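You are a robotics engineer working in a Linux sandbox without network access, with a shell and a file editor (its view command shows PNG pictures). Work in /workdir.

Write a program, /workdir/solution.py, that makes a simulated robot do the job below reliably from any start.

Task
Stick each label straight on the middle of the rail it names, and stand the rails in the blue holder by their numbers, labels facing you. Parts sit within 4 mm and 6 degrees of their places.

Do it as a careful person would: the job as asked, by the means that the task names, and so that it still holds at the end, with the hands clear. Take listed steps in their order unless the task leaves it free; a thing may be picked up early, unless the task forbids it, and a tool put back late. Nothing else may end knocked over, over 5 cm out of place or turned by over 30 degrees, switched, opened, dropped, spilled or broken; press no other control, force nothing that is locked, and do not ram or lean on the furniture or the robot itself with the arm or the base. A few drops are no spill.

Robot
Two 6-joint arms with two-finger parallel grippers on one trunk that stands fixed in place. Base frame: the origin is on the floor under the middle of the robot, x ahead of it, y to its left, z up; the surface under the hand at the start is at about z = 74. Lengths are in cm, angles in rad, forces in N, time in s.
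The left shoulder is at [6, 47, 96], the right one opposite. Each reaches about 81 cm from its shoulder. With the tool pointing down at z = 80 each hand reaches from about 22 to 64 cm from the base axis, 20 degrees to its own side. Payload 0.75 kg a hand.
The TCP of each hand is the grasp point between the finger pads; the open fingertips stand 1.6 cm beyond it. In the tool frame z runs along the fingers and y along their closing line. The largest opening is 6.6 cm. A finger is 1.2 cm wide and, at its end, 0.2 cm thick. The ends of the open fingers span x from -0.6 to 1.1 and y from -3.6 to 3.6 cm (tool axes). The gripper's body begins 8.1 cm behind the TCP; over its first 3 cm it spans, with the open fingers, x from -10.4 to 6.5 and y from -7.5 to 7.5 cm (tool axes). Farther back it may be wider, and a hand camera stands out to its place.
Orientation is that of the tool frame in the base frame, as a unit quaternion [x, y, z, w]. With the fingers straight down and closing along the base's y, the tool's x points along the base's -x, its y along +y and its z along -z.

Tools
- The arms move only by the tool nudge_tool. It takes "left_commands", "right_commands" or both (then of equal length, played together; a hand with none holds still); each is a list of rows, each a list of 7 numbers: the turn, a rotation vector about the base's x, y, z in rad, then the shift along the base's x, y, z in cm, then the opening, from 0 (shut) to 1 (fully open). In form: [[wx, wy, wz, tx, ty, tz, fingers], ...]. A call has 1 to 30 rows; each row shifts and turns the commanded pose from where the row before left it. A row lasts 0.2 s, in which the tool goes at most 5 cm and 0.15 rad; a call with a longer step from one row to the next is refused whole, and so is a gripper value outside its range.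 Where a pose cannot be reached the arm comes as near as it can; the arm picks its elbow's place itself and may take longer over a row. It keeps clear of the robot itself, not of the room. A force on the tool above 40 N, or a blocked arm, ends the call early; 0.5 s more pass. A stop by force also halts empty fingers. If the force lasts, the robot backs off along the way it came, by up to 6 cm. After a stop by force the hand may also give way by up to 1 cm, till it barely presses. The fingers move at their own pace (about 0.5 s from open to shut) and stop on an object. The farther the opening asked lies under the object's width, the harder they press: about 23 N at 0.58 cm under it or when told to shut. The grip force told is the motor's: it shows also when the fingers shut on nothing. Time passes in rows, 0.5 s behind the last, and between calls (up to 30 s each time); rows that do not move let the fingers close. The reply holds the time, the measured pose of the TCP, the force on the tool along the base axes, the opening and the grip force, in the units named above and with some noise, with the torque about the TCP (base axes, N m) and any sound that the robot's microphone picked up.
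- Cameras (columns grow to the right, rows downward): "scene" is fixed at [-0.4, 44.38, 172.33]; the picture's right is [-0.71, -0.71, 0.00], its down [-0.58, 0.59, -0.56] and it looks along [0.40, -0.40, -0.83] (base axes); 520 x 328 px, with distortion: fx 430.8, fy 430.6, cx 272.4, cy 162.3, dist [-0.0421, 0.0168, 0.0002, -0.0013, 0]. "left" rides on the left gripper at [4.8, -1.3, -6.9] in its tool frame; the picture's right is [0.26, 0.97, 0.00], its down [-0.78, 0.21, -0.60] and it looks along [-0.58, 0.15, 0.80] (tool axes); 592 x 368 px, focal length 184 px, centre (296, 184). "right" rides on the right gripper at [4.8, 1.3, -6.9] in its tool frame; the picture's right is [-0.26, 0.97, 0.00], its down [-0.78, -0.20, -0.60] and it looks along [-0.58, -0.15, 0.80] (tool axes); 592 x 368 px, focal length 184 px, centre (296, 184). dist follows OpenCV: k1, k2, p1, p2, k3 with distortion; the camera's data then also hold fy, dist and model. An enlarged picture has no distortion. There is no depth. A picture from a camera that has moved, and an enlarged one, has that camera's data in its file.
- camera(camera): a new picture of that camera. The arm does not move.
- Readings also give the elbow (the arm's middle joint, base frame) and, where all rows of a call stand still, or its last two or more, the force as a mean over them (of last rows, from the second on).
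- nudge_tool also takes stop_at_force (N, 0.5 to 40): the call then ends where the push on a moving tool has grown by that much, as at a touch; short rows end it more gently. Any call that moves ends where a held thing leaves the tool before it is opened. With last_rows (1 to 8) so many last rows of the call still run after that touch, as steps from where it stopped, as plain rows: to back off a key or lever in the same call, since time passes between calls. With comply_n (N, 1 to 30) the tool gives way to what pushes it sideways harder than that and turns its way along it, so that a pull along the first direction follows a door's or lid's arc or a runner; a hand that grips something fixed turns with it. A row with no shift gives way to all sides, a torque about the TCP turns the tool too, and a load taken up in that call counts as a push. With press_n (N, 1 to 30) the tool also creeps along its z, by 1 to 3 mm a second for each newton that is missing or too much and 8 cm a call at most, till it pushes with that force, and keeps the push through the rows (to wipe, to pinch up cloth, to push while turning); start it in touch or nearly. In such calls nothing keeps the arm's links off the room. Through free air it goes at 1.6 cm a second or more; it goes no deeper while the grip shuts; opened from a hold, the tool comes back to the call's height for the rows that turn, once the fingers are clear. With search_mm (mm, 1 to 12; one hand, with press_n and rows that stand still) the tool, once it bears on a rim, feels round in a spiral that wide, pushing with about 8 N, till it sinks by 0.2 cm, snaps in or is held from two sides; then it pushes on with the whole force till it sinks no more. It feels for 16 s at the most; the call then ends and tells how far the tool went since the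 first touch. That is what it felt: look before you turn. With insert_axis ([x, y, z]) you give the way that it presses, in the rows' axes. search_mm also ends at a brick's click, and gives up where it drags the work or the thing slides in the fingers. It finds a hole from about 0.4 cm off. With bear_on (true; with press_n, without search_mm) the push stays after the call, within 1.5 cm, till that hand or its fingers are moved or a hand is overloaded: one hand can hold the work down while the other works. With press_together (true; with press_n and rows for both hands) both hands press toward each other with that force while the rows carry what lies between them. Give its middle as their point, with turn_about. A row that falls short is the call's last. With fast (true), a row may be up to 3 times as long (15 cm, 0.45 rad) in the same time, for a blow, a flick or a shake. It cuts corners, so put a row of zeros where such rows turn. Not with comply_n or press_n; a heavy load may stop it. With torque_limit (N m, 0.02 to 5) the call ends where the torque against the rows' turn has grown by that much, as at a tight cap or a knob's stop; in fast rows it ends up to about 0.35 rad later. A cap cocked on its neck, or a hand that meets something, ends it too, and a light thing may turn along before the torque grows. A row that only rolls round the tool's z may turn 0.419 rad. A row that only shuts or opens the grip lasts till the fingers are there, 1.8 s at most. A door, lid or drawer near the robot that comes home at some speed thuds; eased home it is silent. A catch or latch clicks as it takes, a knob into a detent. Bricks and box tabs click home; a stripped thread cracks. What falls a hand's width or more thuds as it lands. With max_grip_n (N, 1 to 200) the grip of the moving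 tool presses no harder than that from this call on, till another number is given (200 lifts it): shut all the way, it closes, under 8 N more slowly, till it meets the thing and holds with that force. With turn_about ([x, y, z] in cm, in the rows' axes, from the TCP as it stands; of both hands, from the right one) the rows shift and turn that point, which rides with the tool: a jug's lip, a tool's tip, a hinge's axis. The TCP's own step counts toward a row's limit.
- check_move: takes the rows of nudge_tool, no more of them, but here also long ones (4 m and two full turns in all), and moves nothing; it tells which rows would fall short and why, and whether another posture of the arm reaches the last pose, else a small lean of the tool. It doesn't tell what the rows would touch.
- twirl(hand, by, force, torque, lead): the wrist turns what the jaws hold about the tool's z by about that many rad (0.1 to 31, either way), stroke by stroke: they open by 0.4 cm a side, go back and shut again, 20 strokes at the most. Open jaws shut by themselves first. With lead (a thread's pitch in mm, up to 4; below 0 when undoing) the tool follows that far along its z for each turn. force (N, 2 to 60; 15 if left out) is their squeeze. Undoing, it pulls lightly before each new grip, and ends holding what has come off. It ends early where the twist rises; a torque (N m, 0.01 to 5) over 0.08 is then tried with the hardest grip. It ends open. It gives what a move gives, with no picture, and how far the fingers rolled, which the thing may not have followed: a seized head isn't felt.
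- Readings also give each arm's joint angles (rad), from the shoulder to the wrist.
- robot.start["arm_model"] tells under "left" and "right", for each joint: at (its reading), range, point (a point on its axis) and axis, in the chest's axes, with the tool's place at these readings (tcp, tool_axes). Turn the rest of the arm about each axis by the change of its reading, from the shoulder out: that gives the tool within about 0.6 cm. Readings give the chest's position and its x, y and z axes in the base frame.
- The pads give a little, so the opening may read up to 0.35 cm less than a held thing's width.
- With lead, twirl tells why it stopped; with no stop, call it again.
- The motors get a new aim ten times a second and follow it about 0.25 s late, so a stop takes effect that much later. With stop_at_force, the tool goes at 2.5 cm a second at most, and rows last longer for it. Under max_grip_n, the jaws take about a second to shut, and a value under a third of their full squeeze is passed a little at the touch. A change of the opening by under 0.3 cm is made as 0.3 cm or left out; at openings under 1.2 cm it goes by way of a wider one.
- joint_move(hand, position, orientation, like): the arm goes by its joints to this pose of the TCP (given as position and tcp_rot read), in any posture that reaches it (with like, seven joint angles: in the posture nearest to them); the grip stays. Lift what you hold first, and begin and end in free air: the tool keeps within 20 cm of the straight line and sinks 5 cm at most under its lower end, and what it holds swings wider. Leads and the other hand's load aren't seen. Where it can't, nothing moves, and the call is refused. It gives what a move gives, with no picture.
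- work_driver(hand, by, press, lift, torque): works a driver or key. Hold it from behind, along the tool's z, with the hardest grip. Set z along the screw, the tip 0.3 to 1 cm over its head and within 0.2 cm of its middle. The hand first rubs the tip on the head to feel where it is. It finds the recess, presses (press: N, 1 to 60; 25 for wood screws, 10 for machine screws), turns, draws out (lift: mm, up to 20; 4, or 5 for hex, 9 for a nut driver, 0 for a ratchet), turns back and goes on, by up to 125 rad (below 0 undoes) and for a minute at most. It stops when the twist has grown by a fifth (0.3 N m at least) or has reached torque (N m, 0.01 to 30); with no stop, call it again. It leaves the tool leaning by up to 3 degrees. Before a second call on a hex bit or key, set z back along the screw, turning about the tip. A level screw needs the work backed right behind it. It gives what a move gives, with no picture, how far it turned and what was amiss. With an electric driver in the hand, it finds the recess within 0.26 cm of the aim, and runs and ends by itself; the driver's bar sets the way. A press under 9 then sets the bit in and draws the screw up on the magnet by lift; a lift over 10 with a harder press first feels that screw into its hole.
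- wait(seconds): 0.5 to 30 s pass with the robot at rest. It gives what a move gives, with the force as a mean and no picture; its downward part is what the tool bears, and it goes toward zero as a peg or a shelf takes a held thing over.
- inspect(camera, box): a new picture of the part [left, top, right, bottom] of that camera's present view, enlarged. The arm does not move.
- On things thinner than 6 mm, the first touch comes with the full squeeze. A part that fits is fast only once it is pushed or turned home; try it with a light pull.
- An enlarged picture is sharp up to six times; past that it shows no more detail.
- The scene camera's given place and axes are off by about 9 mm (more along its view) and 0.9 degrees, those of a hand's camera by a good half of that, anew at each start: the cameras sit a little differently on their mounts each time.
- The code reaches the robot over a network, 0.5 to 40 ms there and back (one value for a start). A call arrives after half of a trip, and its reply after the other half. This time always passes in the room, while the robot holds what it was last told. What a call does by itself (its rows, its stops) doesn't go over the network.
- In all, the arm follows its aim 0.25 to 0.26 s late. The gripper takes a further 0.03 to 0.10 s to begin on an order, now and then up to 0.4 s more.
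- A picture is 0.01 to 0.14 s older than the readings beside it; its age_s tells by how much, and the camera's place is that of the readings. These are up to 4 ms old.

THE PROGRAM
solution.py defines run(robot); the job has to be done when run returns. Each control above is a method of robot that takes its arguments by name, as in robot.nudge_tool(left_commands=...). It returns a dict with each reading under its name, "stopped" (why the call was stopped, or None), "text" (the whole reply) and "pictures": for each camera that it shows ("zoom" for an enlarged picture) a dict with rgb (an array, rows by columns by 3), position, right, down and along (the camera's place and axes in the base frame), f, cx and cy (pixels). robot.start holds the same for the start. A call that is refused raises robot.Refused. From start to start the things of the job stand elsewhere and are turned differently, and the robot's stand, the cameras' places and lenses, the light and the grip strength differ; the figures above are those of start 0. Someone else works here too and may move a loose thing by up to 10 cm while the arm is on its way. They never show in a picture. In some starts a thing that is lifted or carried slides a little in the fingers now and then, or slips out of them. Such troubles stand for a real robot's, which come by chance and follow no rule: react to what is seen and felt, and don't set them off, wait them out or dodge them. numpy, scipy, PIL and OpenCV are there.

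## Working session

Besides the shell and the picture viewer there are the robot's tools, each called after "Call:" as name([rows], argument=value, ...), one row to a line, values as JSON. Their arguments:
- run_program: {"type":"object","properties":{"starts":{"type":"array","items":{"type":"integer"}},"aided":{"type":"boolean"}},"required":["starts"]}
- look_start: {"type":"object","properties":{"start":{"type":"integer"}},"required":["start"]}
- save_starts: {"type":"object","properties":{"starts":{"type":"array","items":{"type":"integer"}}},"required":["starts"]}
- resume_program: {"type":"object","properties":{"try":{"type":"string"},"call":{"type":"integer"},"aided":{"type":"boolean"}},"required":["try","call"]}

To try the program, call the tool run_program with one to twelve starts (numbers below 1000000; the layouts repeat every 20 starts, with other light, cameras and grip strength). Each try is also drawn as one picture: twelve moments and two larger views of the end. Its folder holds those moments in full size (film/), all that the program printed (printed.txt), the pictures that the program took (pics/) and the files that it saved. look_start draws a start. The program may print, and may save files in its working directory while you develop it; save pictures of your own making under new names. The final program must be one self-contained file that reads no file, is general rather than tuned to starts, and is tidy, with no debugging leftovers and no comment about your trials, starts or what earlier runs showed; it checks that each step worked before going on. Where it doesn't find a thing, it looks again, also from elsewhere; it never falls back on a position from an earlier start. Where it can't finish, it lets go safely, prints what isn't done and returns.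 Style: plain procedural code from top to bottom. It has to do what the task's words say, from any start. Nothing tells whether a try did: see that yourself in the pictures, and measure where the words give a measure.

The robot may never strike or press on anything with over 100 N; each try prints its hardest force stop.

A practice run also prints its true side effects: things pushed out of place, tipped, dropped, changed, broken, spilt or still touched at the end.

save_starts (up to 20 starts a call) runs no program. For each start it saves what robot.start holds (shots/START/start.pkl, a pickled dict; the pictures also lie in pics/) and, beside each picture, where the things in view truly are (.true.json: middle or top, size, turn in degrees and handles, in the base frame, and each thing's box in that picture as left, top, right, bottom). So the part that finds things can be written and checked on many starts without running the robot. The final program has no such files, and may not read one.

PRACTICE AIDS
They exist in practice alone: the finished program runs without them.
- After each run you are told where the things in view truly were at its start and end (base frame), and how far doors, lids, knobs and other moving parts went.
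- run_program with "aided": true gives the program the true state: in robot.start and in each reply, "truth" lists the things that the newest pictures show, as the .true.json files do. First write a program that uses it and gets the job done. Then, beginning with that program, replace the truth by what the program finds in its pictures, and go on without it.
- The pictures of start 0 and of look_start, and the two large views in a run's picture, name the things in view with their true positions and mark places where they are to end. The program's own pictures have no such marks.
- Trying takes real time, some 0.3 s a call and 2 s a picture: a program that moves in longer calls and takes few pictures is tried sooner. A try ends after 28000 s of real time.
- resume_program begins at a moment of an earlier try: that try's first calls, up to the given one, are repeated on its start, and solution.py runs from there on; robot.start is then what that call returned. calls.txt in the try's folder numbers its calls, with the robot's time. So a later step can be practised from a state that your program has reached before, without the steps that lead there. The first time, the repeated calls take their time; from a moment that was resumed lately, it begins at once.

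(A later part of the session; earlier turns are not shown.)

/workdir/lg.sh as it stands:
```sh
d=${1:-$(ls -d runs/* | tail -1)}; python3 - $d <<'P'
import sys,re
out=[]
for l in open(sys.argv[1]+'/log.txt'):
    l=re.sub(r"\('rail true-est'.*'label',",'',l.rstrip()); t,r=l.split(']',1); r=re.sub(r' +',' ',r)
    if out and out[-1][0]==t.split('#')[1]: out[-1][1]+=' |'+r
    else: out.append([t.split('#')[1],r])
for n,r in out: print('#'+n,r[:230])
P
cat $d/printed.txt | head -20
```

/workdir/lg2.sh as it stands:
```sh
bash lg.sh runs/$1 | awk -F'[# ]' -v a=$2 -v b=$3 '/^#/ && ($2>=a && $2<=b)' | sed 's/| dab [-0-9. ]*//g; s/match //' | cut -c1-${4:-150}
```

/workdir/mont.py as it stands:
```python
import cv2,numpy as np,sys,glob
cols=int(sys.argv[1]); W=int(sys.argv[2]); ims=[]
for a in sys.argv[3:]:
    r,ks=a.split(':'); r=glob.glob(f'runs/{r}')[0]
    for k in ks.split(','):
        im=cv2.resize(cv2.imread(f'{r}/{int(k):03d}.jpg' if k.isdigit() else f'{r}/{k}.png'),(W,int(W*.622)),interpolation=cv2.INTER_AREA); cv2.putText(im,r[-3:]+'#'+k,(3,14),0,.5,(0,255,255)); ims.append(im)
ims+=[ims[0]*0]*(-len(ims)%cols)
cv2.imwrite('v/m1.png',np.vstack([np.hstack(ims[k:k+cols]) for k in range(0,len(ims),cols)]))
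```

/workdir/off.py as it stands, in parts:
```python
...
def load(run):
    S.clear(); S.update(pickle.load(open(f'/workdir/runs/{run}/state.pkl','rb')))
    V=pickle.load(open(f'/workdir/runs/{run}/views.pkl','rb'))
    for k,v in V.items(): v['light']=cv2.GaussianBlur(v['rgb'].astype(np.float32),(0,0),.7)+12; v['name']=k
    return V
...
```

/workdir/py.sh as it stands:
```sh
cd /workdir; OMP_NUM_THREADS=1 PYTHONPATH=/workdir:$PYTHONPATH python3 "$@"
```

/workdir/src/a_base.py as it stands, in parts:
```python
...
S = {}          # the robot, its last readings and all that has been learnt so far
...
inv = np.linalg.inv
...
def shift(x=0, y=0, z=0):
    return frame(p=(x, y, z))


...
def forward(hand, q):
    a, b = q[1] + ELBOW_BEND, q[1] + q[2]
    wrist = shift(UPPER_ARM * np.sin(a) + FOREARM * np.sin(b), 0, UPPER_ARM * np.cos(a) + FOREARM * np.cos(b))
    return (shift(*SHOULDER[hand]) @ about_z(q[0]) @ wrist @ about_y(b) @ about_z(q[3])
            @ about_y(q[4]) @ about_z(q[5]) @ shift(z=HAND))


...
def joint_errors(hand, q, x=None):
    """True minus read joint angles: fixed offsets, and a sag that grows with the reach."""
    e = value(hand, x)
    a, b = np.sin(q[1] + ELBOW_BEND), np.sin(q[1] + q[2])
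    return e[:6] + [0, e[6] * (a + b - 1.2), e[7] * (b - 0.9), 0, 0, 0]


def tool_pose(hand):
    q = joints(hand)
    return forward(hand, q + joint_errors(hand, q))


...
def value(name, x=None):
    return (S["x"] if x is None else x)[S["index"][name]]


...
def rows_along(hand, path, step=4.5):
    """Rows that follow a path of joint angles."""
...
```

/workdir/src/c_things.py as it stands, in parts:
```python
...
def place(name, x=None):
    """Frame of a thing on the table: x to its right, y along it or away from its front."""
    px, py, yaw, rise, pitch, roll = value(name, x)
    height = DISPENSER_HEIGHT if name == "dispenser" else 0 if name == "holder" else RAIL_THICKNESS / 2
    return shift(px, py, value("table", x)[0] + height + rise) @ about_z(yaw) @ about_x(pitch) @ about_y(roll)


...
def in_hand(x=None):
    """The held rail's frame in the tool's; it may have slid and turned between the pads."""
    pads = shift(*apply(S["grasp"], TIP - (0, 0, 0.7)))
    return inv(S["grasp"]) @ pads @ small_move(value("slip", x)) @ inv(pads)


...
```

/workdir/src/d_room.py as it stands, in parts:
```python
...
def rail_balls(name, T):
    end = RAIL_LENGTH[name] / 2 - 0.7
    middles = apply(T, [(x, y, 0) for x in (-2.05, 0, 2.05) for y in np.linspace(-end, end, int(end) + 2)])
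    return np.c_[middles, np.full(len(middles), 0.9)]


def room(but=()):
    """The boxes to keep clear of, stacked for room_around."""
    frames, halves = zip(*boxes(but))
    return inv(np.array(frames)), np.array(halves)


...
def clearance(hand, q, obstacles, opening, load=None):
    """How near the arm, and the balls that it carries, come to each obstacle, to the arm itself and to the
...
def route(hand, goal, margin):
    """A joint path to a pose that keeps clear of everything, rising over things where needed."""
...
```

View /workdir/v/m1.png

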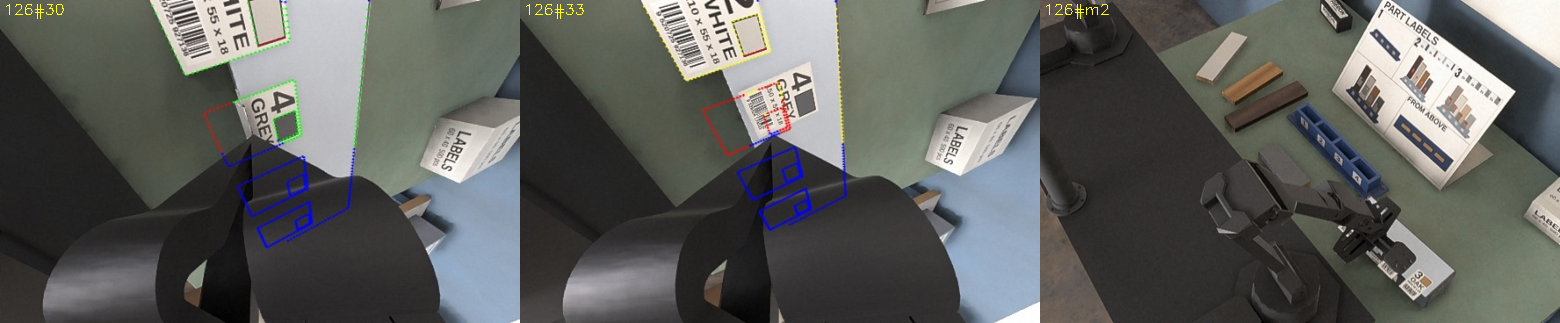

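```bash
cd /workdir && grep "reading" runs/074_start126/log.txt | cut -c1-190 | uniq -f2 | head -12; grep "#4[2-9]\]\|#5[0-3]\]" runs/074_start126/log.txt | grep "match\|aim\|tip" | cut -c1-70 | paste - - | head -14; grep -l "left the tool" runs/0[67]*/log.txt
```

```text
[119s #22]   reading None [6.6, 6.6]
[172s #30]   reading stopped in row 1 (right hand): the held thing left the tool; the commanded pose is now the measured one [6.6, 0.0]
[193s #33]   reading stopped in row 4 (right hand): the held thing left the tool; the commanded pose is now the measured one [6.6, 0.0]
[197s #33]   reading None [6.6, 6.6]
[320s #48]   reading stopped in row 1 (right hand): the held thing left the tool; the commanded pose is now the measured one [6.6, 0.0]
[528s #86]   reading None [6.36, 6.6]
[904s #145]   reading stopped in row 13 (right hand): the force on the tool passed its limit at 40 N (the readings are from after the stop); the commanded pose is now the measured one [6.6, 
[942s #150]   reading stopped in row 5 (right hand): the held thing left the tool; the commanded pose is now the measured one [6.6, 0.0]
[1221s #206]   reading None [6.6, 6.34]
[304s #44] match walnut [-0.28  1.33] [-0.3 18. ] 0.97	[304s #44] tip [-0.17 -0.68  3.06] ('rail true-est', [-0.35, -0.28], [
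[306s #45] match walnut [0.05 0.1 ] [0.  9.1] 0.97	[306s #45] tip [ 0.16 -2.03  2.6 ] ('rail true-est', [-0.33, -0.31], [
[308s #46] match walnut [0.01 0.12] [0.2 5.4] 0.97	[308s #46] tip [ 0.13 -2.11  2.23] ('rail true-est', [-0.35, -0.28], [
[313s #47] match walnut [0.01 0.18] [0.2 0. ] 0.97	[313s #47] tip [ 0.12 -2.27  1.49] ('rail true-est', [-0.37, -0.39], [
[313s #47] aim [ 0.1  -0.27  0.  ]	[316s #48] match walnut [0.03 0.1 ] [0.2 0. ] 0.96
[316s #48] tip [ 0.14 -2.36  1.43] ('rail true-est', [-0.28, -0.35], [	[331s #51] match walnut [-0.03  0.07] [0.2 0. ] 0.98
[331s #51] tip [-0.13 -0.88  3.33] ('rail true-est', [-0.33, -0.37], [	[338s #52] match walnut [0.01 0.15] [0.5 0.5] 0.97
[338s #52] tip [-0.12 -1.75  1.3 ] ('rail true-est', [-0.32, -0.37], [	[338s #52] aim [-0.1   0.44 -0.01]
[341s #53] match walnut [-0.    0.07] [0.3 0.1] 0.96	[341s #53] tip [-0.03 -1.49  1.28] ('rail true-est', [-0.27, -0.35], [
runs/069_start120/log.txt
runs/069_start126/log.txt
runs/069_start129/log.txt
runs/069_start131/log.txt
runs/074_start126/log.txt
```

```bash
cd /workdir && bash lg2.sh 074_start126 133 156 200; bash py.sh mont.py 4 400 074*126:143,144,145,m7
```

```text
#133  slip [-0.01 -0.02 0.28 -0.03 -0. 0.01] | end [ 0.06 0.64 -0. ] [-1.2, -1.8, -2.7]
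#134  slip [-0. -0.01 0.29 -0.03 -0. 0.01] | end [-0.05 -0.83 -0.05] [0.7, 1.0, 1.0]
#135  slip [-0. -0.01 0.29 -0.03 -0. 0. ] | end [-0.08 -2.18 -0.13] [0.0, 0.4, 0.7]
#136  slip [-0. -0. 0.29 -0.03 0. 0. ] | end [ 0.1 -4.01 -0.06] [1.0, 1.3, 1.1]
#137  standing [ 0.14 -0.23 -0.09 0.01 0.01 0. ] 116 0.98 | carry white left [32. 6.]
#138  check white [-0.04 0.09 -0. ] True
#139  check white [-0.01 0.03 -0. ] True | shut [36.04 28.64 76.19] [0.8, -0.1, 4.8] gap 5.44 24.5
#140  slip [-0.01 -0.06 0.04 -0.01 -0. 0. ]
#141  slip [-0. -0.05 0.05 -0. -0. 0. ]
#142  check white [ 0.04 0.04 -0. ] True | carry white right [ 48. -51.]
#143  check white [ 0.15 -0.3 -0. ] True
#144  check white [-0.01 -0.01 0. ] True | shut [31.86 5.86 75.68] [0.5, -0.1, 2.0] gap 5.44 25.3
#145  slip [ 0.01 0.04 0.27 -0.01 -0. 0. ] | SETBACK the right arm was stopped on its way | reading stopped in row 13 (right hand): the force on the tool passed its limit at 40 N (the readings are fro
#146  slip [ 0. 0.13 -0.28 -0.01 0. -0. ]
#147  check white [ 0.04 -0.04 0. ] True | carry white right [ 48. -51.]
#148  check white [ 0.06 0.3 -0. ] True
#149  check white [-0.01 -0.08 -0. ] True | shut [31.97 6.24 76.07] [-3.2, -6.4, 5.9] gap 5.44 24.7
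#150  slip [-0. 0.01 0.11 -0.01 0. 0. ] | SETBACK the right arm was stopped on its way | reading stopped in row 5 (right hand): the held thing left the tool; the commanded pose is now the measured one
#151  carry white right [ 48. -51.]
#152  check white [-0.06 -0.02 -0. ] True
#153  check white [0.02 0.08 0. ] True | shut [32.56 7.61 76.38] [-4.0, -9.4, 3.8] gap 5.44 24.9
#154  slip [ 0. -0.04 -0.13 0.01 0. 0. ]
#155  slip [-0. -0.03 -0.15 0.01 -0. 0. ]
#156  check white [ 0. 0.04 -0. ] True | short {70: 0} | short {70: 0} | pick white 70
```

View /workdir/v/m1.png

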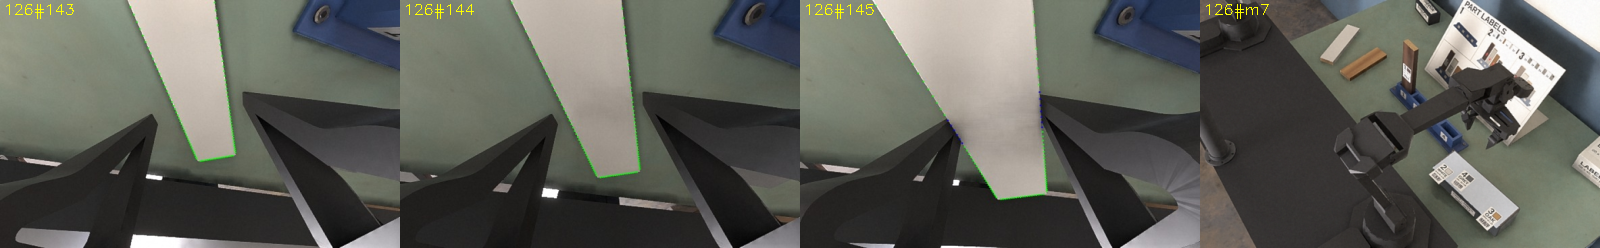

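```bash
cd /workdir && ls runs/074_start126/m*.png; grep -A1 "#145\].*reading\|#150\].*reading" runs/074_start126/log.txt | grep truth;  bash py.sh mont.py 3 520 074*126:m8,m9,m10; cat > an34.py <<'E'
from off import *
import off; off.say=lambda *a:0
V=load('074_start126'); v=V['145']; S['x'][:len(v['x'])]=v['x']; S['where'].update(white='right'); q=v['q']
S['reading']=dict(S['reading']); S['reading']['right_joint angles']=[q[0],q[1],0,*q[2:]]; S['reading']['right_finger_gap']=5.44
S['grasp']=inv(place('white'))@shift(z=-5)@tool_pose('right'); value('slip')[:]=0
q2=V['155']['q']; goal=forward('right',q2+joint_errors('right',q2))
P=route('right',goal,2.0); R=rows_along('right',[q]+P,2.6); print(len(P),len(R))
load_=rail_balls('white',in_hand())
for p in P[::2][:12]: print(p.round(2),forward('right',p)[:3,3].round(0),clearance('right',p,room(['white']),5.5,load_).round(1))
print(S['where'])
E
bash py.sh an34.py
```

```text
runs/074_start126/m1.png
runs/074_start126/m10.png
runs/074_start126/m11.png
runs/074_start126/m2.png
runs/074_start126/m3.png
runs/074_start126/m4.png
runs/074_start126/m5.png
runs/074_start126/m6.png
runs/074_start126/m7.png
runs/074_start126/m8.png
runs/074_start126/m9.png
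[904s #145]   truth [[43.1, -0.9, 97.9], 83.0, 22]
[942s #150]   truth [[32.6, 6.9, 74.9], 122.0, 0]
48 57
[ 1.13  1.06  0.58 -0.11  1.49 -2.53] [33.  6. 84.] [ 4.8  8.9  9.3 26.6  9.7  5.3 17.9 15.1 23.8  9.1]
[ 1.13  0.96  0.5  -0.2   1.57 -2.46] [35.  6. 92.] [ 9.2 13.8 16.3 28.5 15.7  5.3 19.2 13.3 23.7 16.3]
[ 1.14  0.87  0.42 -0.29  1.65 -2.4 ] [ 36.   5. 100.] [15.6 20.8 24.  30.4 22.   6.9 21.6 11.3 23.6 23.4]
[ 1.15  0.78  0.34 -0.39  1.73 -2.33] [ 36.   2. 109.] [22.4 27.3 30.4 32.3 28.5  9.8 23.6 11.4 23.6 30.5]
[ 1.16  0.69  0.25 -0.48  1.8  -2.27] [ 36.  -1. 116.] [28.5 33.6 37.  34.1 34.8 16.3 26.6 16.6 23.6 37.3]
[ 1.06  0.64  0.37 -0.45  1.75 -2.23] [ 40.  -4. 116.] [29.6 32.  35.7 34.1 34.2 14.  23.5 13.8 24.1 36.9]
[ 0.96  0.59  0.48 -0.43  1.69 -2.2 ] [ 44.  -7. 115.] [30.7 30.8 34.7 34.3 33.9 11.7 20.5 12.5 24.6 36.4]
[ 0.86  0.54  0.59 -0.4   1.63 -2.16] [ 47. -11. 115.] [31.8 29.9 33.9 34.7 34.  10.1 18.  10.9 25.  35.7]
[ 0.76  0.49  0.7  -0.38  1.57 -2.13] [ 50. -15. 114.] [32.8 29.2 33.2 35.  34.1  9.8 16.   9.5 25.4 35. ]
[ 0.66  0.44  0.82 -0.35  1.51 -2.1 ] [ 53. -20. 113.] [33.7 28.4 32.4 32.7 34.2 10.3 14.6  8.1 25.6 34.2]
[ 0.56  0.39  0.93 -0.33  1.45 -2.06] [ 54. -24. 112.] [34.6 27.6 31.5 30.5 34.2 12.2 13.9  6.6 25.8 33.3]
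[ 0.46  0.34  1.04 -0.3   1.4  -2.03] [ 55. -29. 110.] [35.3 26.8 30.7 28.4 34.  15.2 13.4  5.6 25.9 32.4]
{'holder': 'table', 'dispenser': 'table', 'grey': 'table', 'walnut': 'holder', 'oak': 'holder', 'white': 'right'}
```

View /workdir/v/m1.png

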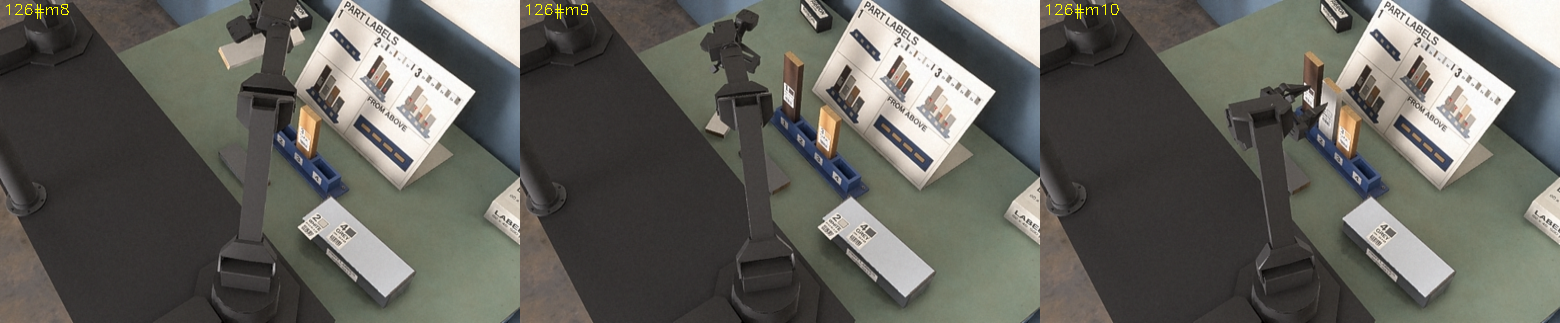

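```bash
cd /workdir && ls && wc -l src/*.py && cat mk.sh && cat src/a_base.py src/b_see.py
```

```text
__pycache__
an1.py
an10.py
an11.py
an12.py
an13.py
an14.py
an15.py
an16.py
an17.py
an18.py
an19.py
an2.py
an20.py
an21.py
an22.py
an23.py
an24.py
an25.py
an26.py
an27.py
an28.py
an29.py
an3.py
an30.py
an31.py
an32.py
an33.py
an34.py
an35.py
an36.py
an4.py
an5.py
an6.py
an7.py
an8.py
an9.py
cal17.pkl
callat.sh
crop.py
e1.py
ed.py
exp.py
exp_job.py
exp_pick.py
fing.pkl
fitfk.py
last.sh
lg.sh
lg2.sh
lib0.py
log.txt
mk.sh
mont.py
obs.pkl
off.py
pics
pl1.py
py.sh
runs
shots
sm.py
sm2.py
sm3.py
sm4.py
sm5.py
sm6.py
solution.py
sp.py
src
src_old
src_old2
src_old3
src_old4
src_old5
src_old6
src_two
start0
tools_montage.py
v
vis0.py
zm.py
  325 src/a_base.py
  189 src/b_see.py
  299 src/c_things.py
  140 src/d_room.py
   76 src/dev.py
  193 src/e_survey.py
  205 src/f_plan.py
  170 src/g_rails.py
  205 src/h_labels.py
  106 src/i_job.py
 1908 total
cd /workdir; cat src/[a-z]_*.py src/dev.py exp.py > solution.py; python3 -m py_compile solution.py
"""Label the four rails and stand them in the blue holder.

Lengths are in cm and poses are 4 x 4 matrices in the base frame.  The arms' readings are off by
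some degrees, so one Kalman filter learns each arm's joint offsets and camera mount together with
the places of the things, from the edges that the hand cameras see.
"""
import re
from itertools import islice, permutations, product

import cv2
import numpy as np

S = {}          # the robot, its last readings and all that has been learnt so far
HANDS = ("left", "right")


class Trouble(Exception):
    """A step did not work."""


class DeadEnd(Trouble):
    """A step can't be taken as things stand."""


# ---------------------------------------------------------------- geometry

inv = np.linalg.inv
norm = np.linalg.norm
rad = np.radians


def unit(v):
    return np.array(v, float) / norm(v)


def wrap(angle):
    return (angle + np.pi) % (2 * np.pi) - np.pi


def turn(vector):
    return cv2.Rodrigues(np.array(vector, float))[0]


def turn_vector(R):
    v = np.array([R[2, 1] - R[1, 2], R[0, 2] - R[2, 0], R[1, 0] - R[0, 1]]) / 2
    sine, cosine = norm(v), (np.trace(R) - 1) / 2
    if cosine < -0.99:
        return cv2.Rodrigues(R)[0].ravel()
    return v * (np.arctan2(sine, cosine) / sine if sine > 1e-9 else 1)


def frame(R=np.eye(3), p=(0, 0, 0)):
    T = np.eye(4)
    T[:3, :3], T[:3, 3] = R, p
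    return T


def shift(x=0, y=0, z=0):
    return frame(p=(x, y, z))


def about_x(a):
    c, s = np.cos(a), np.sin(a)
    return np.array([[1, 0, 0, 0], [0, c, -s, 0], [0, s, c, 0], [0, 0, 0, 1.0]])


def about_y(a):
    c, s = np.cos(a), np.sin(a)
    return np.array([[c, 0, s, 0], [0, 1, 0, 0], [-s, 0, c, 0], [0, 0, 0, 1.0]])


def about_z(a):
    c, s = np.cos(a), np.sin(a)
    return np.array([[c, -s, 0, 0], [s, c, 0, 0], [0, 0, 1, 0], [0, 0, 0, 1.0]])


def apply(T, points):
    return np.asarray(points, float) @ T[:3, :3].T + T[:3, 3]


def small_move(d):
    return frame(turn(d[3:]), d[:3])


def difference(A, B):
    """The shift and turn, in the axes of A, that lead from A to B."""
    D = inv(A) @ B
    return np.r_[D[:3, 3], turn_vector(D[:3, :3])]


def between(A, B, share):
    return A @ small_move(difference(A, B) * share)


def pointing(heading, pitch, roll=0):
    """Fingers along a heading, pitched below the level; at roll 0 the camera is underneath."""
    return about_z(heading) @ about_y(np.pi / 2 + pitch) @ about_z(roll)


def yaw_of(v):
    return np.arctan2(v[1], v[0])


# ---------------------------------------------------------------- the arms

SHOULDER = {"left": np.array([6.0, 47.0, 96.0]), "right": np.array([6.0, -47.0, 96.0])}
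UPPER_ARM, ELBOW_BEND, FOREARM, HAND = 30.585, 0.19595, 30.0, 19.97
JOINT_RANGE = np.array([[-3.05, -1.81, 0.04, -3.05, -1.83, -3.05], [3.05, 1.22, 3.1, 3.05, 2.19, 3.05]])
FRICTION_LAG = np.array([0.0025, 0.012, 0.0065, 0.004, 0.005, 0.003])
FULL_GAP = 6.6
TIP = np.array([0.36, 0.0, 1.5])       # middle of the shut fingertips in the tool frame


def forward(hand, q):
    a, b = q[1] + ELBOW_BEND, q[1] + q[2]
    wrist = shift(UPPER_ARM * np.sin(a) + FOREARM * np.sin(b), 0, UPPER_ARM * np.cos(a) + FOREARM * np.cos(b))
    return (shift(*SHOULDER[hand]) @ about_z(q[0]) @ wrist @ about_y(b) @ about_z(q[3])
            @ about_y(q[4]) @ about_z(q[5]) @ shift(z=HAND))


def inverse(hand, T):
    """Joint angles with the elbow up and the wrist bent down; None where the arm is too short."""
    wrist = T[:3, 3] - HAND * T[:3, 2] - SHOULDER[hand]
    d = norm(wrist)
    if not 2 < d < UPPER_ARM + FOREARM - 0.01:
        return None
    waist, lean = yaw_of(wrist), np.arccos(wrist[2] / d)
    a = lean - np.arccos((UPPER_ARM ** 2 + d * d - FOREARM ** 2) / (2 * UPPER_ARM * d))
    b = lean + np.arccos((FOREARM ** 2 + d * d - UPPER_ARM ** 2) / (2 * FOREARM * d))
    M = (about_z(waist) @ about_y(b)).T[:3, :3] @ T[:3, :3]
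    return np.array([waist, a - ELBOW_BEND, b - a + ELBOW_BEND, np.arctan2(M[1, 2], M[0, 2]),
                     np.arccos(np.clip(M[2, 2], -1, 1)), np.arctan2(M[2, 1], -M[2, 0])])


def joints(hand):
    q = np.array(S["reading"][hand + "_joint angles"])[[0, 1, 3, 4, 5, 6]]
    return q * [-1, 1, 1, -1, 1, -1] if hand == "left" else q


def gap(hand):
    return S["reading"][hand + "_finger_gap"]


def joint_errors(hand, q, x=None):
    """True minus read joint angles: fixed offsets, and a sag that grows with the reach."""
    e = value(hand, x)
    a, b = np.sin(q[1] + ELBOW_BEND), np.sin(q[1] + q[2])
    return e[:6] + [0, e[6] * (a + b - 1.2), e[7] * (b - 0.9), 0, 0, 0]


def tool_pose(hand):
    q = joints(hand)
    return forward(hand, q + joint_errors(hand, q))


def joints_for(hand, T):
    """What the joints have to read for the tool to be truly at T; None if out of reach."""
    q = inverse(hand, T)
    if q is None:
        return None
    q = q - joint_errors(hand, q)
    return q if (q > JOINT_RANGE[0]).all() and (q < JOINT_RANGE[1]).all() else None


# ---------------------------------------------------------------- the filter

def add_unknown(name, mean, spread):
    """Enter an unknown in the filter, or forget what was known of it."""
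    if name not in S["index"]:
        n = len(S["x"])
        S["index"][name] = slice(n, n + len(mean))
        S["x"], S["P"] = np.pad(S["x"], (0, len(mean))), np.pad(S["P"], (0, len(mean)))
    i = S["index"][name]
    S["x"][i] = mean
    S["P"][i, :] = S["P"][:, i] = 0
    S["P"][i, i] = np.diag(np.square(spread))


def value(name, x=None):
    return (S["x"] if x is None else x)[S["index"][name]]


def sensitivity(pose_of, names, x):
    """The pose that the state x stands for, and how it changes with the named unknowns."""
    T, H = pose_of(x), np.zeros((6, len(x)))
    for name in names:
        for k in range(S["index"][name].start, S["index"][name].stop):
            nudged = x.copy()
            nudged[k] += 1e-4
            H[:, k] = difference(T, pose_of(nudged)) / 1e-4
    return T, H


def learn(pose_of, names, seen, noise):
    """An iterated Kalman update from a seen pose; one too far from the expected is left out."""
    x = S["x"]
    for _ in range(3):
        expected, H = sensitivity(pose_of, names, x)
        residual = difference(expected, seen) + H @ (x - S["x"])
        weight = inv(H @ S["P"] @ H.T + noise)
        gain = S["P"] @ H.T @ weight
        x = S["x"] + gain @ residual
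    if not residual @ weight @ residual < 45:
        return False
    P = S["P"] - gain @ H @ S["P"]
    S["x"], S["P"] = x, (P + P.T) / 2
    return True


# ---------------------------------------------------------------- moving

def play(hand, rows, **options):
    for k in range(0, len(rows), 30):
        part = [[float(v) for v in row] for row in rows[k:k + 30]]
        S["reading"] = S["robot"].nudge_tool(**{hand + "_commands": part}, **options)
        if S["reading"]["stopped"]:
            return False
    return True


def rows_through(hand, path):
    poses = [forward(hand, q) for q in path]
    return np.array([np.r_[turn_vector(B[:3, :3] @ A[:3, :3].T), B[:3, 3] - A[:3, 3], S["grip"][hand]]
                     for A, B in zip(poses, poses[1:])])


def shortfall(hand, poses):
    """By how much the robot would fall short of the poses in order to keep clear of itself."""
    path = [joints_for(hand, T) for T in poses]
    if any(q is None for q in path):
        return np.inf
    rows = rows_through(hand, [*np.linspace(joints(hand), path[0], 9), *path[1:]])
    text = S["robot"].check_move(**{hand + "_commands": rows.tolist()})["text"]
    return max((float(cm) for row, cm in re.findall(r"row (\d+): [^;]*; short by ([\d.]+)", text) if int(row) >= 8),
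               default=0)


def rows_along(hand, path, step=4.5):
    """Rows that follow a path of joint angles."""
    rows = []
    for q0, q1 in zip(path, path[1:]):
        for n in range(1, 200):
            part = rows_through(hand, np.linspace(q0, q1, n + 1))
            if (norm(part[:, :3], axis=1).max() < 0.14 and norm(part[:, 3:6], axis=1).max() < step
                    and np.abs(q1 - q0).max() / n < 0.2):
                break
        rows += list(part)
    return rows


def with_opening(hand, rows, opening):
    """The same move, with the fingers going to a new opening on the way."""
    change = opening / FULL_GAP - S["grip"][hand]
    stages = max(1, int(abs(change) * FULL_GAP / 0.4))
    parts = -(-stages // len(rows))
    rows = np.repeat(np.array(rows) / parts, parts, axis=0)
    rows[:, 6] = S["grip"][hand] + change * np.ceil(np.arange(1, len(rows) + 1) * stages / len(rows)) / stages
    rows[:, 6], S["grip"][hand] = np.clip(rows[:, 6], 0, 1), opening / FULL_GAP
    return rows


def follow(hand, path, step=4.5, opening=None):
    """Lead the joints along a path; each one's command runs ahead by what friction holds back.
    What they fall short beyond that is made up for in the next move."""
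    start, lag, before = joints(hand), S["lag"][hand], S["lead"][hand]
    commands, last = [start + before], start
    for q in path:
        moves = np.abs(q - last) > 0.0016
        lead = 0.85 * lag * np.sign(q - last) * moves
        last = np.where(moves, q, last)
        commands.append(last + lead)
    rows = rows_along(hand, commands, step)
    done = play(hand, rows if opening is None else with_opening(hand, rows, opening))
    S["lead"][hand] = np.clip(commands[-1] - joints(hand), -lag, lag) if done else np.zeros(6)
    return done


def settle(hand, q, within=0.1, tries=8):
    """Each move ends a little off by chance: try again till the tool is near enough."""
    for k in range(tries):
        d = difference(forward(hand, joints(hand)), forward(hand, q))
        if norm(d[:3]) < within * (1 + k / tries) and norm(d[3:]) < 0.01 + within / 15:
            break
        if k > 1 and norm(d[:3]) > within + 1:
            raise Trouble(f"the {hand} arm is held back")
        follow(hand, [q])


def line(hand, poses, step=3.0):
    """Joint path on which the tool goes straight from pose to pose; None if it can't."""
    path = []
    for A, B in zip(poses, poses[1:]):
        d = difference(A, B)
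        n = int(max(norm(d[:3]) / step, norm(d[3:]) / 0.12)) + 1
        path += [joints_for(hand, between(A, B, k / n)) for k in range(1, n + 1)]
    if any(q is None for q in path) or (len(path) > 1 and np.abs(np.diff(path, axis=0)).max() > 1):
        return None
    return path


def slide(hand, *poses, step=3.0, within=0.1, **options):
    """Go in straight lines through the poses, and settle on the last unless within is None."""
    path = line(hand, [tool_pose(hand), *poses], step)
    if path is None:
        raise Trouble(f"the {hand} arm can't reach")
    done = follow(hand, path, **options)
    if done and within:
        settle(hand, path[-1], within)
    return done


def creep(hand, goal, step=0.35):
    """Go straight to a pose in small steps, which the arm keeps to best; False if the tool is held back."""
    start = tool_pose(hand)
    count = int(norm(difference(start, goal)[:3]) / step) + 1
    for k in range(1, count + 1):
        T = between(start, goal, k / count)
        if not slide(hand, T, within=None) or norm(difference(tool_pose(hand), T)[:3]) > 0.8:
            return False
    return True


def set_grip(hand, opening, **options):
    S["grip"][hand] = opening / FULL_GAP
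    play(hand, [[0] * 6 + [S["grip"][hand]]], **options)


# ---------------------------------------------------------------- edges in pictures

FINGER_EDGES = [((0.83, 0.16, 1.6), (1.67, 1.9, -2.5), 20), ((0.85, 0.01, 1.5), (-0.124, 0, 1.47), 8),
                ((-0.124, 0, 1.47), (-1.718, 0.434, -2.995), 20)]
FINGER_HULLS = [[(0.85, 0, 1.55), (0.83, 0.16, 1.6), (-0.15, 0, 1.5), (1.67, 1.9, -2.5), (1.65, 0.4, -2.5),
                 (-3.05, 0.8, -6.7), (-3.05, 3, -6.7), (2.05, 2.8, -4.5)],
                [(1.65, 0.4, -2.5), (1.75, 2.4, -2.7), (2.65, 0.5, -3.6), (2.65, 2.4, -3.6), (2.95, 0.6, -4.4),
                 (2.95, 2.5, -4.4), (2.75, 0.7, -6), (2.75, 2.7, -6), (-1.25, 0.7, -6.7), (-1.25, 3, -6.7)]]


def camera_frame(picture):
    U, _, V = np.linalg.svd(np.stack([picture["right"], picture["down"], picture["along"]], 1))
    return frame(U @ V, picture["position"])


def look(hand, box=None):
    """A picture of the hand's camera, or an enlarged part of its view."""
    if box is None:
        picture = S["robot"].camera(camera=hand)["pictures"][hand]
    else:
        picture = S["robot"].inspect(camera=hand, box=[int(v) for v in box])["pictures"]["zoom"]
    q = joints(hand)
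    view = dict(picture, hand=hand, q=q, gap=gap(hand),
                read=camera_frame(picture) @ inv(S["mount"][hand]) @ inv(forward(hand, q)),
                light=cv2.GaussianBlur(picture["rgb"].astype(np.float32), (0, 0), 0.7) + 12)
    view["hidden"] = finger_mask(view)
    log_view(view)  # DEV
    return view


def mount(hand, x=None):
    e = value(hand + " camera", x)
    return S["mount"][hand] @ small_move(e)


def camera_pose(view, x=None):
    hand, q = view["hand"], view["q"]
    return view["read"] @ forward(hand, q + joint_errors(hand, q, x)) @ mount(hand, x)


def pixels(view, points):
    """Where points given in the camera's axes appear."""
    depth = np.maximum(points[..., 2:], 0.5)
    return view["f"] * points[..., :2] / depth + [view["cx"] - 0.5, view["cy"] - 0.5]


def sample(image, uv, outside=None):
    uv = uv.astype(np.float32)
    border = cv2.BORDER_REPLICATE if outside is None else cv2.BORDER_CONSTANT
    return cv2.remap(image, uv[..., 0], uv[..., 1], cv2.INTER_LINEAR, borderMode=border, borderValue=outside or 0)


def on_finger(points, side, opening):
    return (np.array(points, float) + [0, opening / 2, 0]) * [1, side, 1]


def cover(view, mask, points, grow=0):
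    """Paint the outline of points given in the camera's axes into a mask."""
    hull = cv2.convexHull(np.clip(pixels(view, points), -20000, 20000).astype(np.int32))
    cv2.fillConvexPoly(mask, hull, 1)
    if grow:
        cv2.polylines(mask, [hull], True, 1, int(2 * grow * view["f"] / 184) + 1)


def finger_mask(view):
    mask = np.zeros(view["rgb"].shape[:2], np.uint8)
    for side in (1, -1):
        for hull in FINGER_HULLS:
            cover(view, mask, apply(inv(mount(view["hand"])), on_finger(hull, side, view["gap"])), 2.5)
    return mask


def edge(a, b, inside, sign, count):
    """Points on an edge; each row: place, direction, way to the inside, +1 / -1 / 0 for a
    brighter / darker / unknown inside."""
    a, b = np.array(a, float), np.array(b, float)
    along = unit(b - a)
    inward = unit(inside - a - ((inside - a) @ along) * along)
    return np.array([np.r_[a + (b - a) * (k + 0.5) / count, along, inward, sign] for k in range(count)])


def outline(corners, sign, spacing=0.25, sides=(0, 1, 2, 3)):
    C = np.array(corners, float)
    return np.vstack([edge(C[k], C[(k + 1) % 4], C.mean(0), sign, max(2, int(norm(C[k] - C[(k + 1) % 4]) / spacing)))
                      for k in sides])


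def rectangle(x0, x1, y0, y1, z=0):
    return [(x0, y0, z), (x1, y0, z), (x1, y1, z), (x0, y1, z)]


def moved(model, T):
    return np.c_[apply(T, model[:, :3]), model[:, 3:6] @ T[:3, :3].T, model[:, 6:9] @ T[:3, :3].T, model[:, 9]]


def find_edges(view, model, T, radius, hidden):
    """The strongest edge across each model point: its place, normal, weight, and if it's in sight."""
    points = apply(T, model[:, :3])
    uv = pixels(view, points)
    along = pixels(view, apply(T, model[:, :3] + 0.01 * model[:, 3:6])) - uv
    along /= norm(along, axis=1)[:, None] + 1e-9
    normal = np.c_[-along[:, 1], along[:, 0]]
    inward = pixels(view, apply(T, model[:, :3] + 0.01 * model[:, 6:9])) - uv
    normal *= np.where((inward * normal).sum(1) < 0, -1, 1)[:, None]
    s = np.arange(-radius - 1, radius + 1.01, 0.5)
    across = uv[:, None] + s[None, :, None] * normal[:, None]
    profile = np.mean([sample(view["light"], across + k * along[:, None]) for k in (-3, -1.5, 0, 1.5, 3)], axis=0)
    slope, s = (profile[:, 4:] - profile[:, :-4]) / profile.mean(1, keepdims=True), s[2:-2]
    greenness = slope @ np.float32((-0.5, 1, -0.5))
    strength = np.where(model[:, 9:] * slope.mean(2) < 0, 0, np.sqrt((slope ** 2).mean(2) + 1.5 * greenness ** 2))
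    low, mid, high = strength[:, :-2], strength[:, 1:-1], strength[:, 2:]
    peaks = np.sqrt(mid) * (mid >= np.maximum(low, high)) * (1 - 0.4 * (s[1:-1] / radius) ** 2)
    best = (np.arange(len(model)), peaks.argmax(1))
    low, mid, high = low[best], mid[best], high[best]
    offset = s[1:-1][best[1]] + 0.25 * np.clip((low - high) / np.minimum(low - 2 * mid + high, -1e-6), -1, 1)
    found = uv + offset[:, None] * normal
    size = np.array(view["rgb"].shape[1::-1])
    seen = (uv > 2).all(1) & (uv < size - 3).all(1) & (points[:, 2] > 1)
    if hidden is not None:
        seen &= sample(hidden, np.stack([uv, found], 1)).max(1) == 0
    return found, normal, seen * (peaks[best] > 0) * np.clip((mid - 0.025) / 0.08, 0, 1), seen


def fit_edges(view, model, expected, spread, radii, hidden, start=None):
    """The pose, in the camera's axes, that lays the model on the picture's edges.  spread is the
    covariance of the expected pose."""
    T, stiffness = (expected if start is None else start), inv(spread)
    for radius in radii:
        found, normal, weight, seen = find_edges(view, model, T, radius, hidden)
        for share in (0.6, 0.4, 0.3, 0.25):
            points = apply(T, model[:, :3])
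            error = ((pixels(view, points) - found) * normal).sum(1)
            depth = np.maximum(points[:, 2:], 0.5)
            slope = (np.c_[normal, -(normal * points[:, :2]).sum(1) / depth[:, 0]] * view["f"] / depth) @ T[:3, :3]
            J = np.c_[slope, np.cross(model[:, :3], slope)]
            scale = max(0.7, radius * share)
            w = weight / (1 + (error / scale) ** 2) ** 2 / (4 * scale ** 2)
            information = J.T @ (J * w[:, None])
            T = T @ small_move(-np.linalg.solve(information + stiffness,
                                                J.T @ (w * error) + stiffness @ difference(expected, T)))
    good = (weight > 0.2) & (np.abs(error) < 1.2)
    return dict(pose=T, information=information, good=good, seen=seen, count=good.sum(),
                share=good.sum() / max(seen.sum(), 1))


def search_edges(view, model, expected, spread, hidden):
    """Like fit_edges, but from several first guesses where the expected pose is vague."""
    points = model[::7, :3]
    uv = pixels(view, apply(expected, points))
    inside = (uv > 0).all(1) & (uv < view["rgb"].shape[1::-1]).all(1)
    root, chance = np.linalg.cholesky(spread), np.random.default_rng(0)
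    guesses = [expected @ small_move(root @ chance.normal(size=6)) for _ in range(48)]
    blur = np.mean([norm(pixels(view, apply(T, points)) - uv, axis=1)[inside].mean() for T in guesses]
                   ) if inside.any() else 0
    radii = [r for r in (12, 8, 5) if r < 2.5 * blur + 3] + [3, 2, 2]
    best = fit_edges(view, model, expected, 4 * spread, radii, hidden)
    starts = [(expected, (3, 2, 2))] + [(T, radii) for T in guesses[:max(0, int(2 * blur - 6))]]
    for T, radii in starts:
        if best["share"] > 0.87 and best["count"] > 40:
            break
        best = max(best, fit_edges(view, model, expected, 4 * spread, radii, hidden, T), key=lambda f: f["count"])
    return best


def measure(view, model, pose_of, names, hidden, slack=(0.05, 0.003), least=(30, 0.55), accept=None):
    """Find a model near where the filter expects it in the picture, and learn from that."""
    if len(model) < least[0]:
        return False
    expected, H = sensitivity(pose_of, names, S["x"])
    floor = np.diag(np.repeat(slack, 3) ** 2)
    fit = search_edges(view, model, expected, H @ S["P"] @ H.T + 4 * floor, hidden)
    fit["noise"] = inv(fit["information"] + np.diag([0.01] * 3 + [1] * 3)) + floor
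    ok = (fit["count"] >= least[0] and fit["share"] >= least[1] and (accept is None or accept(fit))
          and learn(pose_of, names, fit["pose"], fit["noise"]))
    note(view, model, fit, names, ok)  # DEV
    return ok


def fingers_model(opening):
    return np.vstack([edge(*on_finger([a, b, (0.15, 0.6, -0.6)], side, opening), -1, count)[1:-1]
                      for side in (1, -1) for a, b, count in FINGER_EDGES])


def measure_fingers(view):
    hand = view["hand"]
    return measure(view, fingers_model(view["gap"]), lambda x: inv(mount(hand, x)), [hand + " camera"],
                   None, (0.015, 0.002), (50, 0.6))
```

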